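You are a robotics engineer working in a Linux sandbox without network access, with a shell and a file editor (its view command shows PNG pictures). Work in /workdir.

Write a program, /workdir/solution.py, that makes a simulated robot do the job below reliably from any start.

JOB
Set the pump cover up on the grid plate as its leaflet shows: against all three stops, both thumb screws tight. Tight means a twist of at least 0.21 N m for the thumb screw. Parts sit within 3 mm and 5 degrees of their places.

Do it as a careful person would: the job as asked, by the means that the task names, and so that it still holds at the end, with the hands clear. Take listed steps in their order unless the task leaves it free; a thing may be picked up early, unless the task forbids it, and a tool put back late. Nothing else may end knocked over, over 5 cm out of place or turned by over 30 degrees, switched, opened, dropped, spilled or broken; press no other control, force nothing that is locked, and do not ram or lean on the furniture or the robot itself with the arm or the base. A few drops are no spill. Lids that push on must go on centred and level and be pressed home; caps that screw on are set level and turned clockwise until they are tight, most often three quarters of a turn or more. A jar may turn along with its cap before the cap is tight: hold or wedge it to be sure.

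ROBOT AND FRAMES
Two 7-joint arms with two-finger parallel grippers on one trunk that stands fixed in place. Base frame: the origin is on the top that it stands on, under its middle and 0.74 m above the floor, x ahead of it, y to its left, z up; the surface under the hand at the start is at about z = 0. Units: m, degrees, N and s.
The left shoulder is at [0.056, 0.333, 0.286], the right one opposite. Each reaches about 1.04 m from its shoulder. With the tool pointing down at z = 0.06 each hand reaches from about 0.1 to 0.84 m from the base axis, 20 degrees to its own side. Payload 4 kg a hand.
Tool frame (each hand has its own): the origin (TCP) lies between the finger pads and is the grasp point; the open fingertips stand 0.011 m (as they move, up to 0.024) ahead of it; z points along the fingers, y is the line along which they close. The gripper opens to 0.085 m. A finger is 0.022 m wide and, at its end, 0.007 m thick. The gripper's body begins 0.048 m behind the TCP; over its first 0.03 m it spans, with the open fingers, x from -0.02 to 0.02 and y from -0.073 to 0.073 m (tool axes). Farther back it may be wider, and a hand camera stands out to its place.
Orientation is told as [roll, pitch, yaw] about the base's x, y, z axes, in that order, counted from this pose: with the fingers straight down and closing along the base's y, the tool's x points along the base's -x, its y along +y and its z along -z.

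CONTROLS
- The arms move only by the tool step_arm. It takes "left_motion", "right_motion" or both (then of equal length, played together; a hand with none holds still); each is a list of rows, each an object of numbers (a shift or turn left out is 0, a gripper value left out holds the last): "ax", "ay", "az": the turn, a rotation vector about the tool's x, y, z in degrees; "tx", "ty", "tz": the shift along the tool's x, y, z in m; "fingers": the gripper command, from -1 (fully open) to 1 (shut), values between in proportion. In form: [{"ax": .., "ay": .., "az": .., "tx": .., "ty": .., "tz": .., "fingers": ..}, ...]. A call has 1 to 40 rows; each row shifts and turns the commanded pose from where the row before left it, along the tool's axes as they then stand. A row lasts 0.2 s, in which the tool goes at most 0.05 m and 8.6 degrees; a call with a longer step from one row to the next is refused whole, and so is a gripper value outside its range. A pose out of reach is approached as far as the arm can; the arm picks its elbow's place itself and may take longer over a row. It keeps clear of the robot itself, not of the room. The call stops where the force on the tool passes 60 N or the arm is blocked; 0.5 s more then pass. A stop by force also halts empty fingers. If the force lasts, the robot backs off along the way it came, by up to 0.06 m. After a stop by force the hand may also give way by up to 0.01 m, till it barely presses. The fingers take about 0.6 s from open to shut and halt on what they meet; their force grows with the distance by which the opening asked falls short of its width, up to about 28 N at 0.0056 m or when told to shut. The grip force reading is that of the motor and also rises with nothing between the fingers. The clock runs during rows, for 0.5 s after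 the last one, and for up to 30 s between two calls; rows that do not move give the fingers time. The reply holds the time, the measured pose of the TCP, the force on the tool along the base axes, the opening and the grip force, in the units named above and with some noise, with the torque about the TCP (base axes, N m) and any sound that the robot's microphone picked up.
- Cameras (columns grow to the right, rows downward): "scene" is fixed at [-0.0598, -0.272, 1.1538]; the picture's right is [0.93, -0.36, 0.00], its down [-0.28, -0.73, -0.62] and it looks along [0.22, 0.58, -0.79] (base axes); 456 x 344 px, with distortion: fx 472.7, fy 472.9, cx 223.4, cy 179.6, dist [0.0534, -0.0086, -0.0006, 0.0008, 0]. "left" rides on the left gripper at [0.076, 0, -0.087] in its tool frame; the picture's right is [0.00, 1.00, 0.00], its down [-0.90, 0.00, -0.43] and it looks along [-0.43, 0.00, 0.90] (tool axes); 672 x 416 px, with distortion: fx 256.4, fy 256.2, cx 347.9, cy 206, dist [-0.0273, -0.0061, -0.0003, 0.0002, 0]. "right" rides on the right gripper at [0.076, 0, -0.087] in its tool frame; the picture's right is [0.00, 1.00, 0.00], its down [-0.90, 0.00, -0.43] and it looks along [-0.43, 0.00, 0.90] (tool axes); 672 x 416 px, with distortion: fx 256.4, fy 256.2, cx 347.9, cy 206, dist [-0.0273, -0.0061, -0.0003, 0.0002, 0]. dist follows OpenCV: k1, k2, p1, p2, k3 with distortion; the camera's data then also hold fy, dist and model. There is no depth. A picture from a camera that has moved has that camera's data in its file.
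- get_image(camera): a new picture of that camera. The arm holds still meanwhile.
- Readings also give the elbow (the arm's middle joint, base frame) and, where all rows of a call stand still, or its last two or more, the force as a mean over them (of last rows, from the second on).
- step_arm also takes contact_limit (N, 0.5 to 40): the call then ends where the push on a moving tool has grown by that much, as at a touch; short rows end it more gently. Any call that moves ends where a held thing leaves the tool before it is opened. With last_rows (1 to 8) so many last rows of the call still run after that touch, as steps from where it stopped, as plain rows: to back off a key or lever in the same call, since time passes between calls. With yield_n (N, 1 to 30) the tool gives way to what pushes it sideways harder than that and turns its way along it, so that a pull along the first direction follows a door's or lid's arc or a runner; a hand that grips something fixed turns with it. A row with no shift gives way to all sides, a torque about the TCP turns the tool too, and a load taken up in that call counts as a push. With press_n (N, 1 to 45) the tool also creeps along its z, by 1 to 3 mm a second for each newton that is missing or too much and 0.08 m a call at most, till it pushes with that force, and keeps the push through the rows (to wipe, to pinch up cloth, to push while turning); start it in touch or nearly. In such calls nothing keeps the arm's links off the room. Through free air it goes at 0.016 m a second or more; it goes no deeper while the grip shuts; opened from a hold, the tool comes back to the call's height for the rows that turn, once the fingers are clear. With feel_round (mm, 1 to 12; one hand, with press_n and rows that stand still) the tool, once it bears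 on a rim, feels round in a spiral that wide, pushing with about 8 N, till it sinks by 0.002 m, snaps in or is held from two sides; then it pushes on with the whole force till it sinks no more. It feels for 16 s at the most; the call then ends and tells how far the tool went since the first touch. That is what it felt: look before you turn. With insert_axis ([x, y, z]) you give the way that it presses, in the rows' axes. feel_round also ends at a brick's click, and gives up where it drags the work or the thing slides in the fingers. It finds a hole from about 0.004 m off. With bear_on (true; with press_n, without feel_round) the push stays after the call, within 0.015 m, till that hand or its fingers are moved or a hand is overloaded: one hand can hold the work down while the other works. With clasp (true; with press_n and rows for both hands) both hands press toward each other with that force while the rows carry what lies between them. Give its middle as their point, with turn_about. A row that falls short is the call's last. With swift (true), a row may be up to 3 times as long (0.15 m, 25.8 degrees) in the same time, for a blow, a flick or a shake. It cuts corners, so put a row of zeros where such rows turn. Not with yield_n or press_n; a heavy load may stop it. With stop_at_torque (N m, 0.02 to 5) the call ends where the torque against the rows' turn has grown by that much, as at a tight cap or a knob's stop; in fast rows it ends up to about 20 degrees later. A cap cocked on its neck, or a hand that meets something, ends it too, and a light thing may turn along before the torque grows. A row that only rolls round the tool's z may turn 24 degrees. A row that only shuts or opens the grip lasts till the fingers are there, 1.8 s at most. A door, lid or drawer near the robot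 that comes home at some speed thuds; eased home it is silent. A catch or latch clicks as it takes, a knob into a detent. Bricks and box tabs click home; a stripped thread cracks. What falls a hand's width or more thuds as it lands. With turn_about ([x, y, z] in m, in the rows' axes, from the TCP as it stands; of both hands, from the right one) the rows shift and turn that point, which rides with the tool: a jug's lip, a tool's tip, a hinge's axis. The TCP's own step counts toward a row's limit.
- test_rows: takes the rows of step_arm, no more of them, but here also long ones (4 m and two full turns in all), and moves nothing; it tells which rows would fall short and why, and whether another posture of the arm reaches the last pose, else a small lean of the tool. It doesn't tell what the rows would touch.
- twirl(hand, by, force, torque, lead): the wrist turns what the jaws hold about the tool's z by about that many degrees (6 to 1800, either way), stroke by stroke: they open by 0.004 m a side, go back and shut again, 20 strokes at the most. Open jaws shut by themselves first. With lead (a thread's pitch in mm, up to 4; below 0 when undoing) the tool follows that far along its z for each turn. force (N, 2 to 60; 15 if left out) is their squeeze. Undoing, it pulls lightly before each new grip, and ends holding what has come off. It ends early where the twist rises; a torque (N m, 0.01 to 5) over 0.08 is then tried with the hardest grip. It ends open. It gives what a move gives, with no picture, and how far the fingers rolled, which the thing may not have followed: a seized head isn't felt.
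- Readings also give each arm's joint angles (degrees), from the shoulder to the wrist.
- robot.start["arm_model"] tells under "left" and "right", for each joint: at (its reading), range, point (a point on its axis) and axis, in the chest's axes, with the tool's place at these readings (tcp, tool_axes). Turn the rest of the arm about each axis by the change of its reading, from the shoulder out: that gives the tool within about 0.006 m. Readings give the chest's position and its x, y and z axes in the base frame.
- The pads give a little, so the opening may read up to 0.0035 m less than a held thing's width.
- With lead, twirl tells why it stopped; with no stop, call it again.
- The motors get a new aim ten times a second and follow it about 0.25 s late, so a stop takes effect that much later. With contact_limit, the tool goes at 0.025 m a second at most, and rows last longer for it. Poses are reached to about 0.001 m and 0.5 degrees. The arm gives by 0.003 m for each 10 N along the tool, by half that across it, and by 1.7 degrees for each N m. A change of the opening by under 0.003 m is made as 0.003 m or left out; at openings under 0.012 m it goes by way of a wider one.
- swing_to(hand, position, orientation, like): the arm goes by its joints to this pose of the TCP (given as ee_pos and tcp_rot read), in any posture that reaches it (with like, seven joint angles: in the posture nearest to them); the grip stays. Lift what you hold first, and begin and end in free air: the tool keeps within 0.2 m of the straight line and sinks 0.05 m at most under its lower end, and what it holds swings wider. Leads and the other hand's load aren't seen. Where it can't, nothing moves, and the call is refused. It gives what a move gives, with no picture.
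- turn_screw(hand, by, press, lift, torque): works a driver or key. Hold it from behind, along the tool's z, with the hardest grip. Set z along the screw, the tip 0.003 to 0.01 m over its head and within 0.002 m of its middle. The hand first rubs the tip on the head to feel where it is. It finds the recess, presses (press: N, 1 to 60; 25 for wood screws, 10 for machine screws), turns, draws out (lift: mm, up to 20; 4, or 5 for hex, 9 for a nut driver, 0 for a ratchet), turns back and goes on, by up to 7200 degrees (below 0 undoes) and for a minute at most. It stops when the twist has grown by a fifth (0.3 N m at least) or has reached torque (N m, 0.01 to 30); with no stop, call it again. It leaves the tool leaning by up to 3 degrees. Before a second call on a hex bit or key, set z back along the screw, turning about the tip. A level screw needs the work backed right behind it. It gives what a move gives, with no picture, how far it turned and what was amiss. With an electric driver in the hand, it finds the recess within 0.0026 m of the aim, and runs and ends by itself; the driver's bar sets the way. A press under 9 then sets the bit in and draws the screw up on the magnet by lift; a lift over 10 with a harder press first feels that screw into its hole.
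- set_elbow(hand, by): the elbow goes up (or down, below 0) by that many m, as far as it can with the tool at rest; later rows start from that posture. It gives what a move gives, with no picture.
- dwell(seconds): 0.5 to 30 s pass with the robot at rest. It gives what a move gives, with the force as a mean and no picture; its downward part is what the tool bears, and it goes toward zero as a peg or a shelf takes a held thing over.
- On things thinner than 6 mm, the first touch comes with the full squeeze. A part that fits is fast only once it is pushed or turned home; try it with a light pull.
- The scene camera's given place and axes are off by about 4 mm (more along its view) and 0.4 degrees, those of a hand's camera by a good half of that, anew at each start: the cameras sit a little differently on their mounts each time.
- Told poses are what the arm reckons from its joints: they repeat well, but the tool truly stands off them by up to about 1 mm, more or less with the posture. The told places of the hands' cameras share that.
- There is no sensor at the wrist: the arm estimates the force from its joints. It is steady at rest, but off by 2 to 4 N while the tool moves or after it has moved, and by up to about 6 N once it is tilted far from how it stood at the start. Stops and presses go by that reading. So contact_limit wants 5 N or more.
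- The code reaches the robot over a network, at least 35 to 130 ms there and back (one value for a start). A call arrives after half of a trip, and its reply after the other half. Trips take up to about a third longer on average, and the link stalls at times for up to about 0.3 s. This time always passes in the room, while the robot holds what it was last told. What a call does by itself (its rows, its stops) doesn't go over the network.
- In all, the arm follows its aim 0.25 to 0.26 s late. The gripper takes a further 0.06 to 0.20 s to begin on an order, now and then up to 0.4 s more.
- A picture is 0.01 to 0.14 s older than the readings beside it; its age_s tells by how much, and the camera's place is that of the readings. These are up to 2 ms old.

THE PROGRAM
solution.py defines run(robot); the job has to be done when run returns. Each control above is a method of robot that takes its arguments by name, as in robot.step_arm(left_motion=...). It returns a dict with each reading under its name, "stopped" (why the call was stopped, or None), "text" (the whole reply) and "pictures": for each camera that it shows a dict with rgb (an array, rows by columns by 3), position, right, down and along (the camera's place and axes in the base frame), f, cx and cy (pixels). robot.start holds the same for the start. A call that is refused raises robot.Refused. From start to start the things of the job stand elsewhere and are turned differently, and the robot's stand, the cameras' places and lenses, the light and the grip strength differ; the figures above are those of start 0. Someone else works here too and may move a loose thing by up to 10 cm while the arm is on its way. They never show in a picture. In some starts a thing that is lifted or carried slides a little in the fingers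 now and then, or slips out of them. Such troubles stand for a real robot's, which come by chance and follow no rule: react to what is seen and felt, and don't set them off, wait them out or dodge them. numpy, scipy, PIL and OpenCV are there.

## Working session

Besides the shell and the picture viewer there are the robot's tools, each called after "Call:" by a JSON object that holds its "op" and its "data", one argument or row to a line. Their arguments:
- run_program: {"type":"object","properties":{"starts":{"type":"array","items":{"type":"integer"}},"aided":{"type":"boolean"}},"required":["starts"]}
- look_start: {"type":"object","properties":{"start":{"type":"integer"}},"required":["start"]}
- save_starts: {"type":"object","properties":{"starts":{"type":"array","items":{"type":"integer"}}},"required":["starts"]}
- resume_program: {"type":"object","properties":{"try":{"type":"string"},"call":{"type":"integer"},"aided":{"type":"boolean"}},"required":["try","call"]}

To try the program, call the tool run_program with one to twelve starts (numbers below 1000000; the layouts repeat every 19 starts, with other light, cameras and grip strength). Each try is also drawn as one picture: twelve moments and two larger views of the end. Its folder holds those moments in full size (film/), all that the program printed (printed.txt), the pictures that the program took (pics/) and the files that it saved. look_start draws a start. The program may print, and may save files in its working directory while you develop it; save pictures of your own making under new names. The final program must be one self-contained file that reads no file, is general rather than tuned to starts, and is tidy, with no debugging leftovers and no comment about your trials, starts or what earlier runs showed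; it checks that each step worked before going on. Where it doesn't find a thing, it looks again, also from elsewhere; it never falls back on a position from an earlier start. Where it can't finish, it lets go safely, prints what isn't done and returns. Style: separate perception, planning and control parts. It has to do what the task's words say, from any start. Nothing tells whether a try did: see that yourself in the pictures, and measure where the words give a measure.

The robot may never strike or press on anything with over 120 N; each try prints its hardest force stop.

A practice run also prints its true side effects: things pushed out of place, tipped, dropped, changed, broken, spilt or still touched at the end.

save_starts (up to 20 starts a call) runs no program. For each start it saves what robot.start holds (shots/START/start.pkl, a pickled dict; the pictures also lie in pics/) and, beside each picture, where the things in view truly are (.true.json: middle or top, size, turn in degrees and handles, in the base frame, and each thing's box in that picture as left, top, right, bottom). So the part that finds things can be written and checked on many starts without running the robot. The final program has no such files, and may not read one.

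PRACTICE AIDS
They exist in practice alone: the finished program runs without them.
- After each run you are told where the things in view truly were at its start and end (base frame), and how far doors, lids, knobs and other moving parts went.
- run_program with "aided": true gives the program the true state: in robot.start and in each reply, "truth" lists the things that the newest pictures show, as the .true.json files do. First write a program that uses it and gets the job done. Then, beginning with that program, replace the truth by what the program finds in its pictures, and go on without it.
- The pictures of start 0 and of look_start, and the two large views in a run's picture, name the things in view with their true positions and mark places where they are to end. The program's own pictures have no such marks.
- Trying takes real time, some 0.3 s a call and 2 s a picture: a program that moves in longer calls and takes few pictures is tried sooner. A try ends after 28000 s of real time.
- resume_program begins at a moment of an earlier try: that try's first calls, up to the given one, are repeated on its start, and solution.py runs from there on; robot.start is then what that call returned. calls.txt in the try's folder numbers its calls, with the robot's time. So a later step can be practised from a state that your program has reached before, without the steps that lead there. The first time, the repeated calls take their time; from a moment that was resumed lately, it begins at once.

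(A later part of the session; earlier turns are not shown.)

View /workdir/v/scenes0.png

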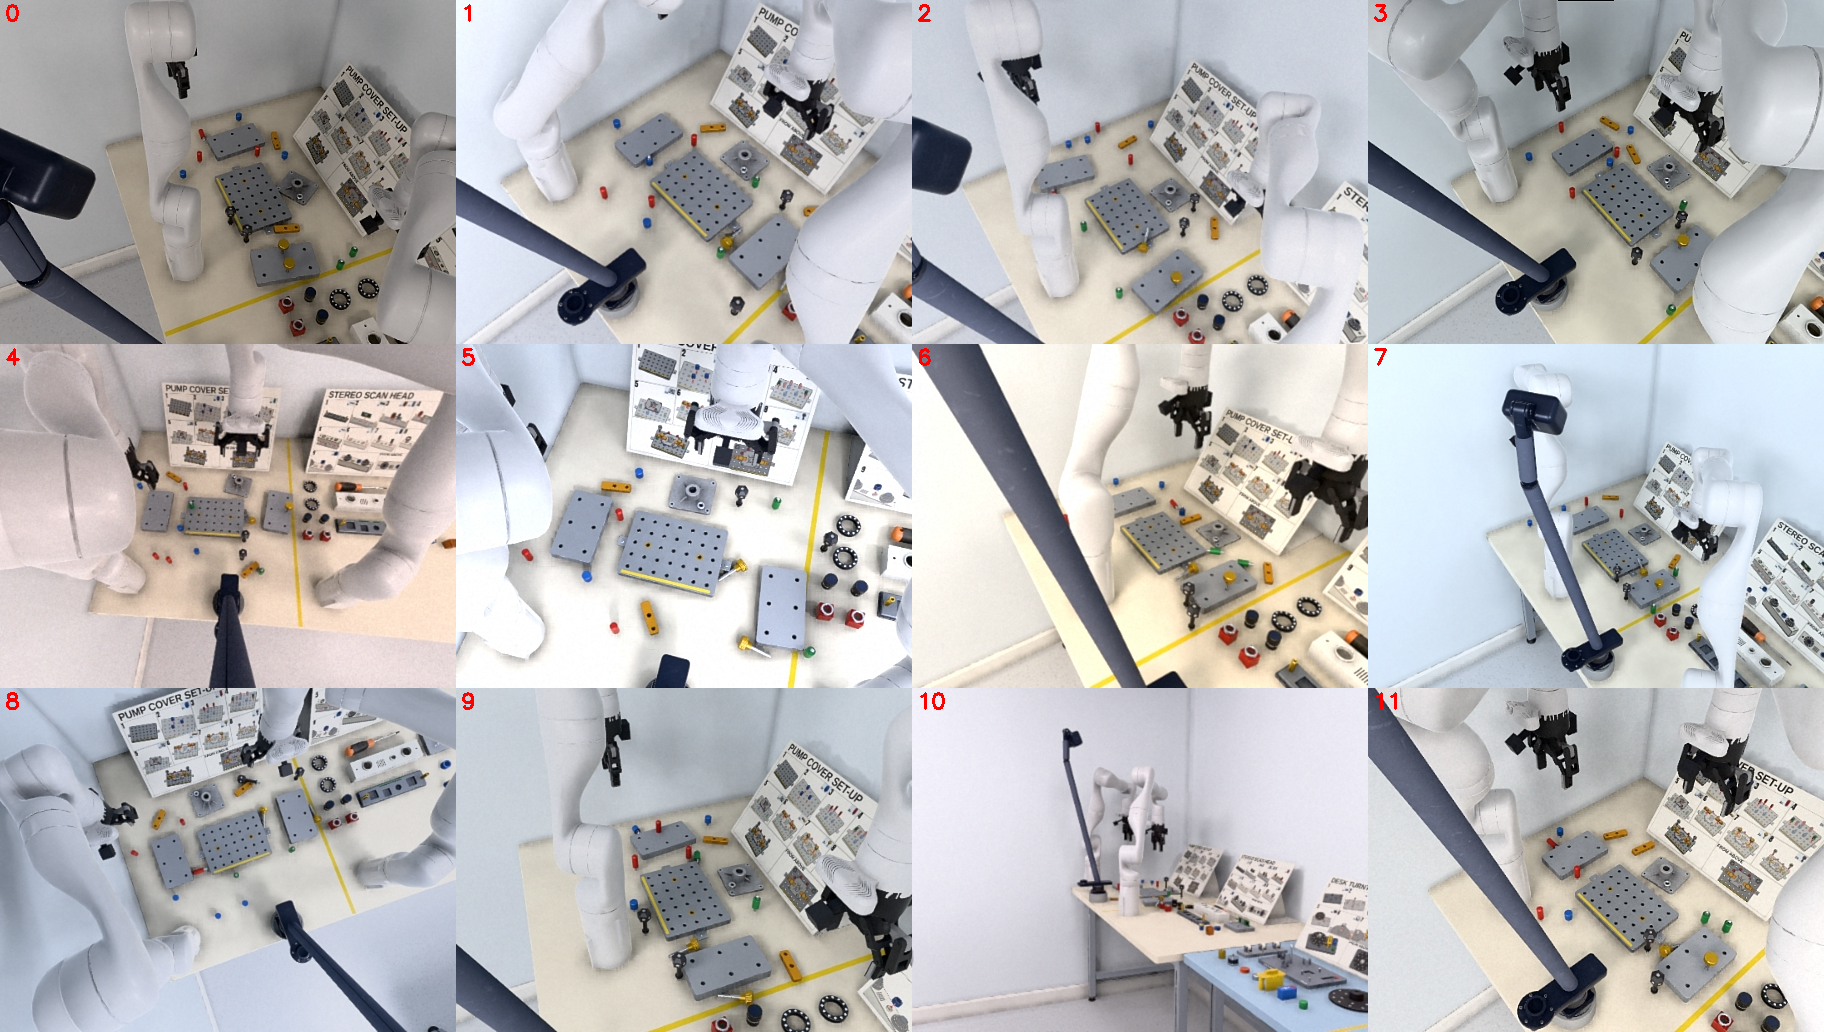

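View /workdir/v/scenes12.png

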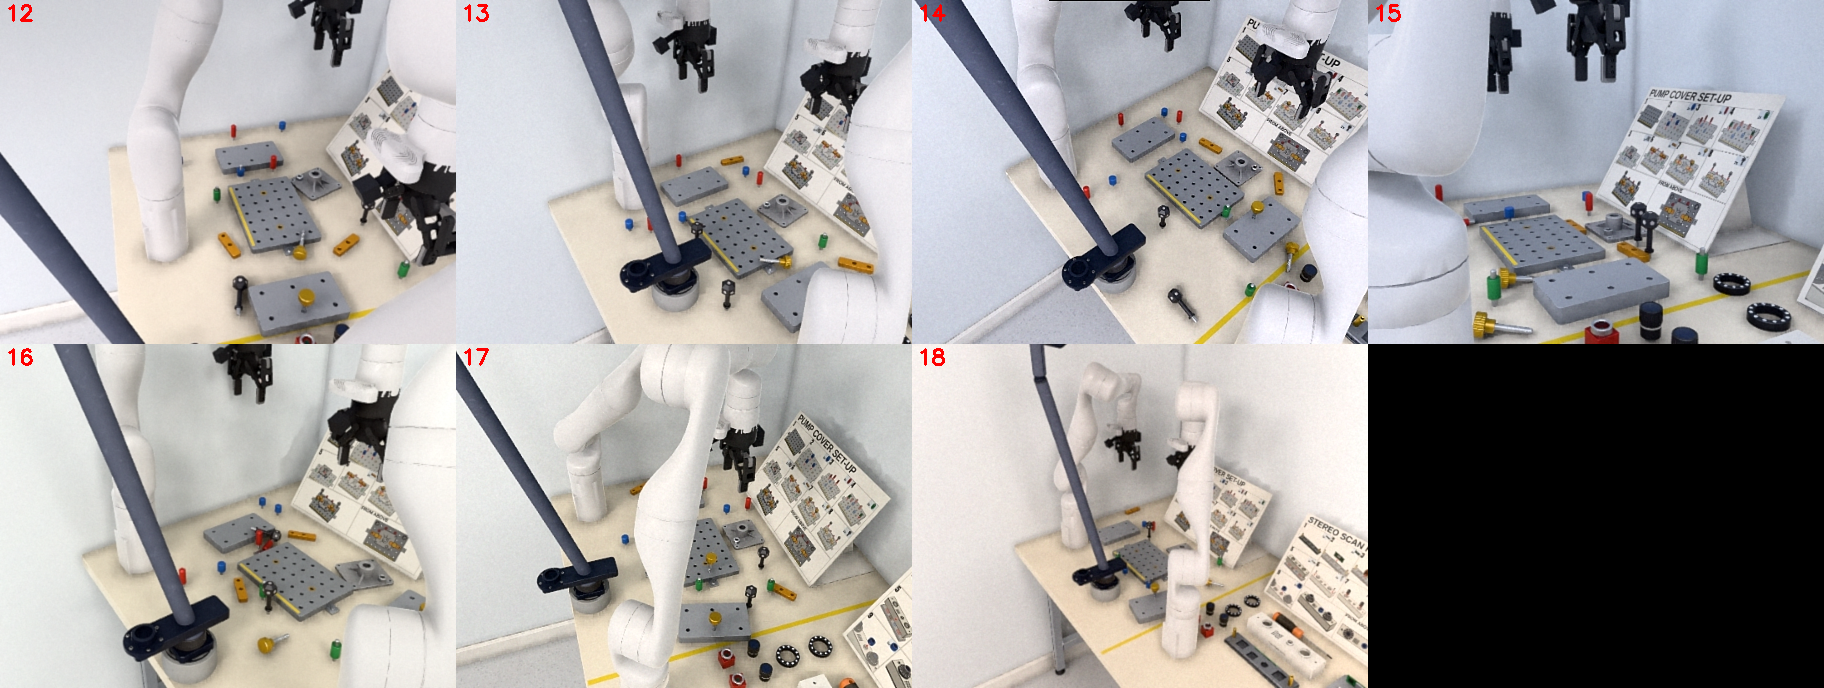

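```bash
cd /workdir; python3 -c "
import json
for s in [1,3,8,9,13,17]:
    T={}
    for c in ['scene','left','right']:
        for t in json.load(open(f'shots/{s}/pics/000_{c}.true.json'))['things']:
            t.pop('box',None)
            T[(t['name'],tuple(t['centre']))]=t
    for k,t in sorted(T.items()):
        if s==1 or 'leaf' in t['name'] or 'holder' in t['name']: print(s,t)
"
cat > lib0.py <<'EOF'
import numpy as np, cv2, pickle
from scipy.spatial.transform import Rotation as Rot
R0=np.diag([-1.,1.,-1.])
def rpy2R(r): return Rot.from_euler('xyz',r,degrees=True).as_matrix()@R0
def R2rpy(R): return Rot.from_matrix(R@R0.T).as_euler('xyz',degrees=True)
class Arm:
    def __init__(s,robot,side):
        s.r=robot; s.side=side; s.upd(robot.start)
    def upd(s,o):
        s.o=o; s.p=np.array(o[s.side+'_ee_pos']); s.R=rpy2R(o[s.side+'_tcp_rot'])
    def rows(s,p,R,step=0.045,ang=8):
        p=np.array(p,float)
        rv=Rot.from_matrix(s.R.T@R).as_rotvec()
        n=int(max(1,np.ceil(np.linalg.norm(p-s.p)/step),np.ceil(np.degrees(np.linalg.norm(rv))/ang)))
        rows=[];Rc=s.R.copy()
        for i in range(n):
            t=Rc.T@((p-s.p)/n); a=np.degrees(rv/n)
            rows.append(dict(tx=t[0],ty=t[1],tz=t[2],ax=a[0],ay=a[1],az=a[2]))
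            Rc=Rc@Rot.from_rotvec(rv/n).as_matrix()
        return rows
    def go(s,p,R=None,step=0.045,ang=8,**kw):
        R=s.R if R is None else R
        rows=s.rows(p,R,step,ang)
        for i in range(0,len(rows),40):
            o=s.r.step_arm(**{s.side+'_motion':rows[i:i+40]},**kw); s.upd(o)
        print('go',np.round(p,4),np.round(R2rpy(R),1),'->',s.p,o[s.side+'_tcp_rot'],o['stopped'],o[s.side+'_joint angles'],list(o.get('pictures',{})))
        return o
    def cam(s,c,look,up,back=None):
        "put camera at c looking along look, picture-up along up"
        a=np.array(look,float);a/=np.linalg.norm(a)
        d=-np.array(up,float);d-=a*(d@a);d/=np.linalg.norm(d)
        r=np.cross(d,a)
        Cb=np.column_stack([r,d,a])
        Ct=np.column_stack([[0,1,0],[-0.9026,0,-0.4305],[-0.4305,0,0.9026]])
        R=Cb@Ct.T
        R=Rot.from_matrix(R).as_matrix()
        return np.array(c)-R@np.array([0.076,0,-0.087]),R
    def pic(s):
        return s.r.get_image(camera=s.side)
EOF
cat > solution.py <<'EOF'
exec(open('/workdir/lib0.py').read())
def run(robot):
    print([m for m in dir(robot) if not m.startswith('_')])
    L=Arm(robot,'left'); R=Arm(robot,'right')
    o=R.go([0.35,-0.35,0.35])
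    print(o['text'])
    o=L.go([0.35,0.15,0.33])
    o=L.pic(); print(o.keys(), o['text'])
    o=L.go([0.40,0.07,0.25],rpy2R([0,-30,0])); L.pic()
    o=L.go([0.48,0.07,0.22],rpy2R([0,-35,0])); L.pic()
    o=L.go([0.33,0.07,0.16],rpy2R([0,25,0])); L.pic()
    robot.get_image(camera='scene')
EOF
```

```text
1 {'name': 'blue rest', 'centre': [0.154, 0.086, 0.017], 'size': [0.02, 0.02, 0.033], 'yaw': -24.0, 'tilt': 0, 'foot_top_z': [0.0, 0.033]}
1 {'name': 'blue rest', 'centre': [0.277, 0.232, 0.017], 'size': [0.02, 0.02, 0.033], 'yaw': 100.0, 'tilt': 180, 'foot_top_z': [0.0, 0.033]}
1 {'name': 'blue rest', 'centre': [0.286, 0.386, 0.017], 'size': [0.02, 0.02, 0.033], 'yaw': 88.0, 'tilt': 0, 'foot_top_z': [0.0, 0.033]}
1 {'name': 'cast pump cover', 'centre': [0.475, 0.07, 0.017], 'size': [0.103, 0.094, 0.034], 'yaw': -90.0, 'tilt': 0, 'foot_top_z': [0.0, 0.034]}
1 {'name': 'clamp strap', 'centre': [0.487, 0.206, 0.006], 'size': [0.072, 0.02, 0.012], 'yaw': -36.0, 'tilt': 0, 'foot_top_z': [0.0, 0.012]}
1 {'name': 'clamp strap', 'centre': [0.494, -0.161, 0.006], 'size': [0.072, 0.02, 0.012], 'yaw': 139.0, 'tilt': 0, 'foot_top_z': [0.0, 0.012]}
1 {'name': 'green heel post', 'centre': [0.231, -0.085, 0.026], 'size': [0.018, 0.018, 0.052], 'yaw': 37.0, 'tilt': 0, 'foot_top_z': [0.0, 0.052]}
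1 {'name': 'green heel post', 'centre': [0.431, -0.006, 0.026], 'size': [0.018, 0.018, 0.052], 'yaw': -115.0, 'tilt': 0, 'foot_top_z': [0.0, 0.052]}
1 {'name': 'red stop', 'centre': [0.124, 0.218, 0.026], 'size': [0.016, 0.016, 0.051], 'yaw': -39.0, 'tilt': 0, 'foot_top_z': [0.0, 0.051]}
1 {'name': 'red stop', 'centre': [0.197, 0.121, 0.026], 'size': [0.016, 0.016, 0.051], 'yaw': -165.0, 'tilt': 0, 'foot_top_z': [0.0, 0.051]}
1 {'name': 'red stop', 'centre': [0.404, 0.195, 0.026], 'size': [0.016, 0.016, 0.051], 'yaw': 102.0, 'tilt': 0, 'foot_top_z': [0.0, 0.051]}
1 {'name': 'set-up leaflet', 'centre': [0.642, 0.07, 0.133], 'size': [0.42, 0.193, 0.265], 'yaw': -90.0, 'tilt': 0, 'foot_top_z': [0.0, 0.265]}
1 {'name': 'target tower', 'centre': [0.164, -0.196, 0.041], 'size': [0.03, 0.026, 0.081], 'yaw': -161.0, 'tilt': 0, 'foot_top_z': [0.0, 0.081]}
1 {'name': 'target tower', 'centre': [0.433, -0.095, 0.041], 'size': [0.03, 0.026, 0.081], 'yaw': -96.0, 'tilt': 0, 'foot_top_z': [0.0, 0.081]}
1 {'name': 'thumb screw', 'centre': [0.29, -0.071, 0.01], 'size': [0.028, 0.028, 0.069], 'yaw': 76.0, 'tilt': 80, 'foot_top_z': [-0.015, 0.035]}
1 {'name': 'thumb screw', 'centre': [0.308, -0.22, 0.01], 'size': [0.028, 0.028, 0.069], 'yaw': 145.0, 'tilt': 80, 'foot_top_z': [-0.013, 0.032]}
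3 {'name': 'rest and stop holder', 'centre': [0.323, 0.29, 0.01], 'size': [0.096, 0.17, 0.02], 'yaw': -90.0, 'tilt': 0, 'foot_top_z': [0.0, 0.02]}
8 {'name': 'set-up leaflet', 'centre': [0.653, 0.075, 0.133], 'size': [0.42, 0.193, 0.265], 'yaw': -90.0, 'tilt': 0, 'foot_top_z': [0.0, 0.265]}
13 {'name': 'set-up leaflet', 'centre': [0.548, 0.058, 0.133], 'size': [0.42, 0.193, 0.265], 'yaw': -90.0, 'tilt': 0, 'foot_top_z': [0.0, 0.265]}
17 {'name': 'rest and stop holder', 'centre': [0.313, 0.293, 0.01], 'size': [0.096, 0.17, 0.02], 'yaw': -91.0, 'tilt': 0, 'foot_top_z': [0.0, 0.02]}
```

Call:
{"op": "run_program", "data": {
  "starts": [1],
  "aided": true
}}

```text
start 1: the program ran to its end; ended at 12 s after 10 calls; force stops 0; side effects: none; picture: runs/003_start1/film.png
truly, at the start (base frame, m): blue rest middle [0.286, 0.386, 0.017], turned 88.0 degrees; blue rest middle [0.154, 0.086, 0.017], turned -24.0 degrees; blue rest middle [0.277, 0.232, 0.017], turned 100.0 degrees; red stop middle [0.197, 0.121, 0.026], turned -165.0 degrees; red stop middle [0.124, 0.218, 0.026], turned -39.0 degrees; red stop middle [0.404, 0.195, 0.026], turned 102.0 degrees; cast pump cover middle [0.475, 0.07, 0.017], turned -90.0 degrees; green heel post middle [0.231, -0.085, 0.026], turned 37.0 degrees; target tower middle [0.164, -0.196, 0.041], turned -161.0 degrees; clamp strap middle [0.487, 0.206, 0.006], turned -36.0 degrees; green heel post middle [0.431, -0.006, 0.026], turned -115.0 degrees; target tower middle [0.433, -0.095, 0.041], turned -96.0 degrees; clamp strap middle [0.494, -0.161, 0.006], turned 139.0 degrees; thumb screw middle [0.29, -0.071, 0.01], turned 76.0 degrees; thumb screw middle [0.308, -0.22, 0.01], turned 145.0 degrees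; set-up leaflet middle [0.642, 0.07, 0.133], turned -90.0 degrees
truly, at the end (base frame, m): blue rest middle [0.286, 0.386, 0.017], turned 88.0 degrees; blue rest middle [0.154, 0.086, 0.017], turned -24.0 degrees; blue rest middle [0.277, 0.232, 0.017], turned 100.0 degrees; red stop middle [0.197, 0.121, 0.026], turned -165.0 degrees; red stop middle [0.124, 0.218, 0.026], turned -39.0 degrees; red stop middle [0.404, 0.195, 0.026], turned 102.0 degrees; cast pump cover middle [0.475, 0.07, 0.017], turned -90.0 degrees; green heel post middle [0.231, -0.085, 0.026], turned 37.0 degrees; target tower middle [0.164, -0.196, 0.041], turned -161.0 degrees; clamp strap middle [0.487, 0.206, 0.006], turned -36.0 degrees; green heel post middle [0.431, -0.006, 0.026], turned -115.0 degrees; target tower middle [0.433, -0.095, 0.041], turned -96.0 degrees; clamp strap middle [0.494, -0.161, 0.006], turned 139.0 degrees; thumb screw middle [0.29, -0.071, 0.01], turned 76.0 degrees; thumb screw middle [0.308, -0.22, 0.01], turned 145.0 degrees; clamp holder middle [0.323, -0.15, 0.012], turned -90.0 degrees
['Refused', 'start']
go [ 0.35 -0.35  0.35] [0. 0. 0.] -> [ 0.3499 -0.3503  0.3491] [0.3, -0.2, 0.1] None [-71.6, 37.1, -113.4, 100.2, 33.7, 95.1, 136.7] []
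time: 4.3
left_ee_pos: [0.4079, 0.3591, 0.3478]
left_tcp_rot: [0.0, 0.0, 0.0]
left_ft_force: [0.5, -0.1, 0.4]
left_moment: [0.1, 0.03, -0.02]
left_opening: 0.0851
left_grip_force: 0.0
left_joint angles: [-128.8, -40.2, -70.9, 92.0, -38.3, 100.6, -125.1]
left_elbow: [0.226, 0.1089, 0.6029]
right_ee_pos: [0.3499, -0.3503, 0.3491]
right_tcp_rot: [0.3, -0.2, 0.1]
right_ft_force: [0.2, 0.2, -0.4]
right_moment: [0.04, 0.03, -0.04]
right_opening: 0.0851
right_grip_force: 0.1
right_joint angles: [-71.6, 37.1, -113.4, 100.2, 33.7, 95.1, 136.7]
right_elbow: [0.1249, -0.571, 0.6251]
right joints allow a turn about the tool's z of: [360.0, -60.0]
chest position: [0.0001, 0.0, 0.2856]
chest axes: [[1.0, -0.0001, 0.0], [0.0001, 1.0, 0.0], [0.0, 0.0, 1.0]]
go [0.35 0.15 0.33] [0.1 0.  0. ] -> [0.3499 0.1501 0.3302] [0.3, -0.1, 0.0] None [-96.7, -51.4, -60.4, 96.0, -45.6, 108.4, -149.0] []
dict_keys(['stopped', 'text', 'taken', 'truth', 'pictures']) taken
go [0.4  0.07 0.25] [  0. -30.   0.] -> [0.4002 0.0709 0.251 ] [0.0, -29.7, 0.3] None [-83.6, -76.5, -50.2, 115.5, -72.5, 91.5, -152.0] []
go [0.48 0.07 0.22] [  0. -35.   0.] -> [0.4793 0.0687 0.219 ] [-0.2, -35.0, 0.0] None [-91.1, -81.1, -57.5, 114.4, -85.2, 84.9, -149.8] []
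go [0.33 0.07 0.16] [ 0. 25.  0.] -> [0.3311 0.0702 0.1602] [-0.2, 24.8, -0.2] None [-108.0, -63.5, -92.5, 93.8, -54.9, 109.3, -158.4] []
```

```bash
cd /workdir; ls -R runs/003_start1; cat runs/003_start1/calls.txt
```

```text
runs/003_start1:
calls.txt
film
film.png
pics
printed.txt
solution.py

runs/003_start1/film:
00_0s.png
01_0s.png
02_6s.png
03_6s.png
04_6s.png
05_11s.png
06_11s.png
07_12s.png
08_12s.png
09_12s.png
10_12s.png
11_12s.png

runs/003_start1/pics:
000_left.json
000_left.png
000_right.json
000_right.png
000_scene.json
000_scene.png
004_left.json
004_left.png
006_left.json
006_left.png
008_left.json
008_left.png
011_left.json
011_left.png
012_scene.json
012_scene.png
1 4.3 s step_arm
2 6.0 s step_arm
3 6.3 s get_image
4 8.1 s step_arm
5 8.1 s get_image
6 9.2 s step_arm
7 9.2 s get_image
8 11.4 s step_arm
9 11.5 s get_image
10 11.6 s get_image
```

View /workdir/runs/003_start1/film.png

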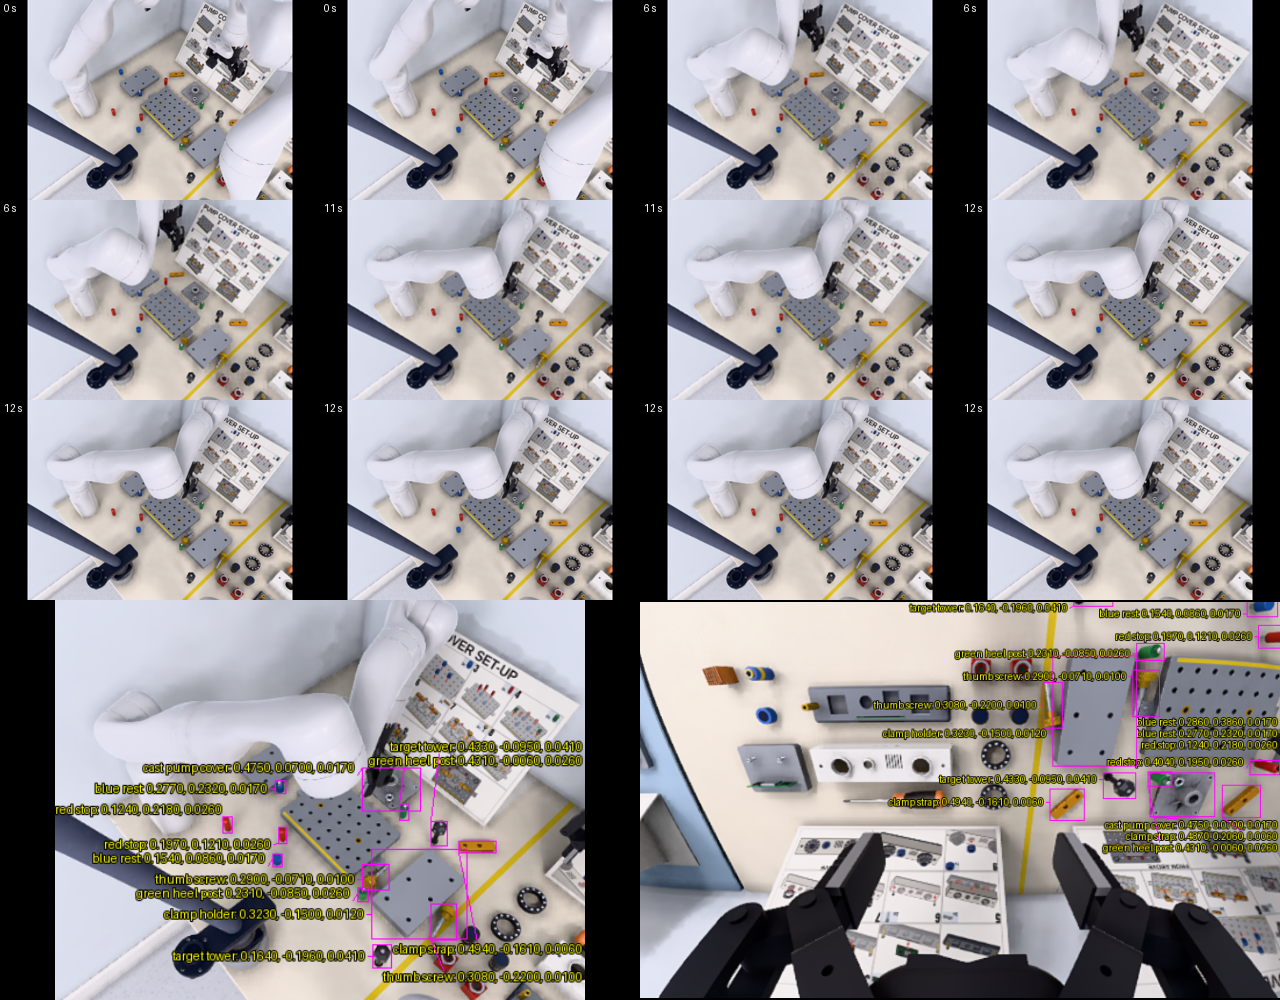

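```bash
cd /workdir; python3 -c "
import cv2,numpy as np
ims=[cv2.rotate(cv2.imread(f'runs/003_start1/pics/{n}_left.png'),cv2.ROTATE_180) for n in ['004','006','008','011']]
im=np.vstack([np.hstack(ims[:2]),np.hstack(ims[2:])])
cv2.imwrite('v/a.png',cv2.resize(im,None,fx=1.4,fy=1.4,interpolation=cv2.INTER_CUBIC))"
```

```text
(no output)
```

View /workdir/v/a.png

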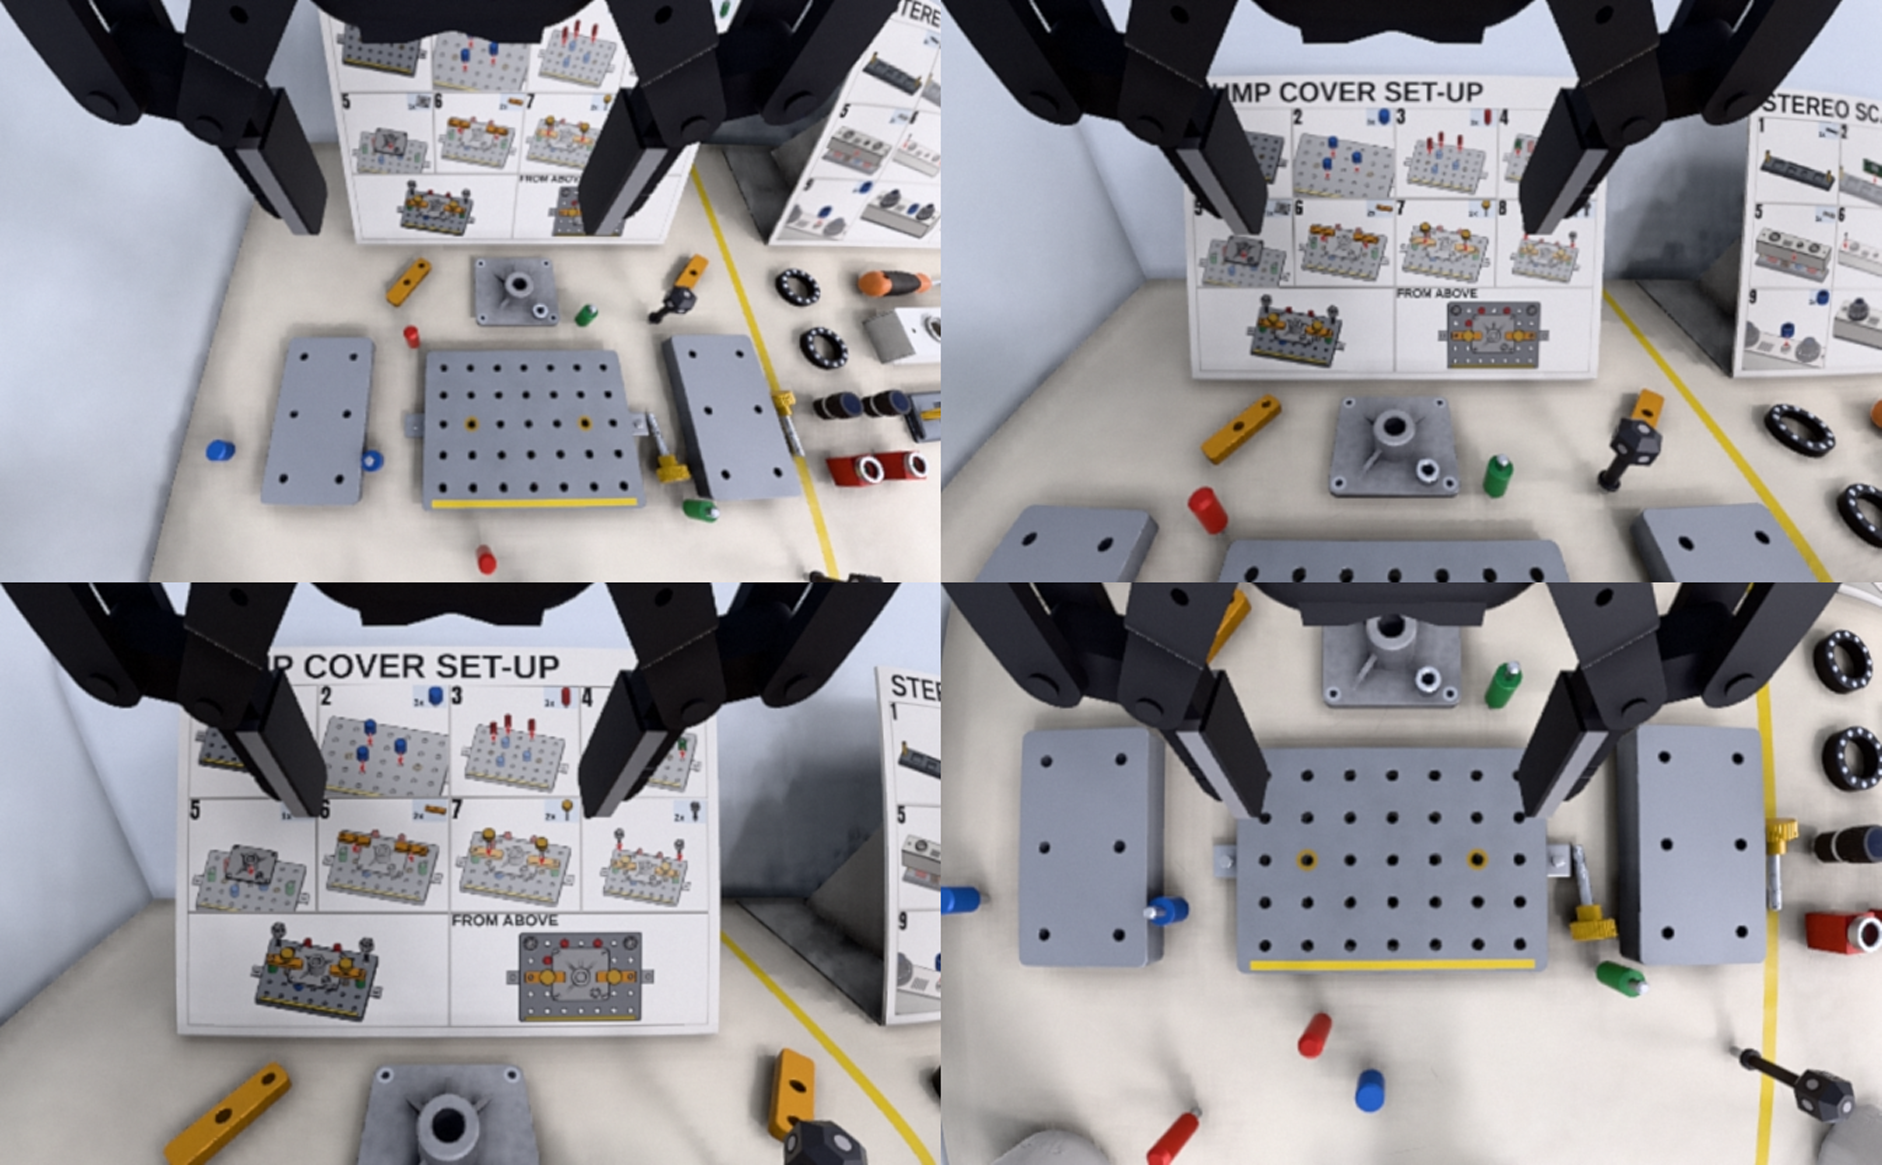

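```bash
cd /workdir; cat > solution.py <<'EOF'
exec(open('/workdir/lib0.py').read())
def run(robot):
    L=Arm(robot,'left'); R=Arm(robot,'right')
    o=R.go([0.35,-0.35,0.35])
    up=np.array([0.55,0,0.835]); n=np.array([-0.835,0,0.55])
    b=np.array([0.548,0.07,0.0])
    L.go([0.40,0.2,0.3],rpy2R([0,-30,0]))
    for s,ys in [(0.24,[0.15,0.05,-0.05,-0.15]),(0.15,[-0.15,-0.05,0.05,0.15])]:
        for y in ys:
            c=b+up*(s+0.0)+n*0.135+[0,y,0]
            Rt=rpy2R([0,-50,0])
            p=c-Rt@np.array([0.076,0,-0.087])
            L.go(p,Rt); L.pic()
    for y in [0.1,-0.1]:
        c=b+up*(0.07)+n*0.13+[0,y,0]
        Rt=rpy2R([0,-35,0])
        c=c+[0,0,0.01]
        p=c-Rt@np.array([0.076,0,-0.087])
        L.go(p,Rt); L.pic()
EOF
```

```text
(no output)
```

Call:
{"op": "run_program", "data": {
  "starts": [1]
}}

```text
start 1: the program ran to its end; ended at 20 s after 22 calls; force stops 0; side effects: none; picture: runs/004_start1/film.png
truly, at the start (base frame, m): blue rest middle [0.286, 0.386, 0.017], turned 88.0 degrees; blue rest middle [0.154, 0.086, 0.017], turned -24.0 degrees; blue rest middle [0.277, 0.232, 0.017], turned 100.0 degrees; red stop middle [0.197, 0.121, 0.026], turned -165.0 degrees; red stop middle [0.124, 0.218, 0.026], turned -39.0 degrees; red stop middle [0.404, 0.195, 0.026], turned 102.0 degrees; cast pump cover middle [0.475, 0.07, 0.017], turned -90.0 degrees; green heel post middle [0.231, -0.085, 0.026], turned 37.0 degrees; target tower middle [0.164, -0.196, 0.041], turned -161.0 degrees; clamp strap middle [0.487, 0.206, 0.006], turned -36.0 degrees; green heel post middle [0.431, -0.006, 0.026], turned -115.0 degrees; target tower middle [0.433, -0.095, 0.041], turned -96.0 degrees; clamp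 strap middle [0.494, -0.161, 0.006], turned 139.0 degrees; thumb screw middle [0.29, -0.071, 0.01], turned 76.0 degrees; thumb screw middle [0.308, -0.22, 0.01], turned 145.0 degrees; set-up leaflet middle [0.642, 0.07, 0.133], turned -90.0 degrees
truly, at the end (base frame, m): blue rest middle [0.286, 0.386, 0.017], turned 88.0 degrees; blue rest middle [0.154, 0.086, 0.017], turned -24.0 degrees; blue rest middle [0.277, 0.232, 0.017], turned 100.0 degrees; red stop middle [0.197, 0.121, 0.026], turned -165.0 degrees; red stop middle [0.124, 0.218, 0.026], turned -39.0 degrees; red stop middle [0.404, 0.195, 0.026], turned 102.0 degrees; cast pump cover middle [0.475, 0.07, 0.017], turned -90.0 degrees; green heel post middle [0.231, -0.085, 0.026], turned 37.0 degrees; target tower middle [0.164, -0.196, 0.041], turned -161.0 degrees; clamp strap middle [0.487, 0.206, 0.006], turned -36.0 degrees; green heel post middle [0.431, -0.006, 0.026], turned -115.0 degrees; target tower middle [0.433, -0.095, 0.041], turned -96.0 degrees; clamp strap middle [0.494, -0.161, 0.006], turned 139.0 degrees; thumb screw middle [0.29, -0.071, 0.01], turned 76.0 degrees; thumb screw middle [0.308, -0.22, 0.01], turned 145.0 degrees; set-up leaflet middle [0.642, 0.07, 0.133], turned -90.0 degrees
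go [ 0.35 -0.35  0.35] [0. 0. 0.] -> [ 0.3507 -0.3504  0.3494] [0.3, -0.2, 0.1] None [-71.5, 37.0, -113.3, 100.0, 33.6, 95.0, 136.9] []
go [0.4 0.2 0.3] [  0. -30.   0.] -> [0.3997 0.1999 0.3004] [-0.1, -30.2, 0.2] None [-89.1, -59.4, -45.2, 122.3, -62.1, 84.4, -130.9] []
go [0.6828 0.22   0.2769] [  0. -50.   0.] -> [0.6832 0.2198 0.2755] [-0.2, -49.6, 0.1] None [-119.5, -68.1, -74.3, 105.6, -103.9, 66.9, -124.5] []
go [0.6828 0.12   0.2769] [  0. -50.   0.] -> [0.6827 0.1197 0.277 ] [0.7, -50.1, -0.5] None [-110.1, -72.3, -72.8, 98.7, -98.1, 61.7, -141.8] []
go [0.6828 0.02   0.2769] [  0. -50.   0.] -> [0.6825 0.0193 0.2769] [-0.5, -50.2, 0.4] None [-105.2, -76.2, -71.4, 87.8, -91.8, 60.7, -161.1] []
go [ 0.6828 -0.08    0.2769] [  0. -50.   0.] -> [ 0.6824 -0.053   0.2769] [0.2, -50.1, -0.2] None [-104.6, -79.5, -68.2, 76.5, -87.9, 63.5, -175.6] []
go [ 0.6333 -0.08    0.2018] [  0. -50.   0.] -> [ 0.6658 -0.0615  0.2513] [0.1, -49.9, -0.3] None [-101.7, -81.8, -69.2, 79.9, -88.8, 61.9, -175.5] []
go [0.6333 0.02   0.2018] [  0. -50.   0.] -> [0.6335 0.02   0.2024] [0.0, -50.1, -0.4] None [-98.5, -84.5, -72.5, 100.5, -100.1, 59.5, -155.9] []
go [0.6333 0.12   0.2018] [  0. -50.   0.] -> [0.6329 0.1203 0.2016] [-0.4, -49.7, 0.4] None [-105.1, -81.8, -73.0, 112.0, -108.7, 64.5, -136.2] []
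go [0.6333 0.22   0.2018] [  0. -50.   0.] -> [0.633  0.2195 0.2021] [0.2, -50.2, -0.1] None [-115.8, -79.0, -73.6, 120.0, -115.5, 72.2, -117.5] []
go [0.5901 0.17   0.1123] [  0. -35.   0.] -> [0.5899 0.17   0.1118] [0.3, -35.4, -0.1] None [-111.0, -82.1, -79.4, 115.6, -104.9, 72.3, -129.2] []
go [ 0.5901 -0.03    0.1123] [  0. -35.   0.] -> [ 0.5902 -0.0304  0.1128] [0.1, -34.7, 0.0] None [-98.3, -86.0, -78.1, 91.5, -92.1, 67.7, -168.7] []
```

```bash
cd /workdir; ls runs/004_start1/pics/*left.png; python3 -c "
import cv2,numpy as np,json,glob
fs=sorted(glob.glob('runs/004_start1/pics/*left.png'))[1:]
ims=[cv2.rotate(cv2.imread(f),cv2.ROTATE_180)[150:,136:536] for f in fs]
ims=[cv2.resize(i,None,fx=2,fy=2,interpolation=cv2.INTER_CUBIC) for i in ims]
cv2.imwrite('v/a.png',np.vstack([np.hstack(ims[:2]),np.hstack(ims[2:4])]))
cv2.imwrite('v/b.png',np.vstack([np.hstack(ims[4:6]),np.hstack(ims[6:8]),np.hstack(ims[8:10])]))
"
```

```text
runs/004_start1/pics/000_left.png
runs/004_start1/pics/005_left.png
runs/004_start1/pics/007_left.png
runs/004_start1/pics/009_left.png
runs/004_start1/pics/012_left.png
runs/004_start1/pics/014_left.png
runs/004_start1/pics/016_left.png
runs/004_start1/pics/018_left.png
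runs/004_start1/pics/021_left.png
runs/004_start1/pics/023_left.png
runs/004_start1/pics/025_left.png
```

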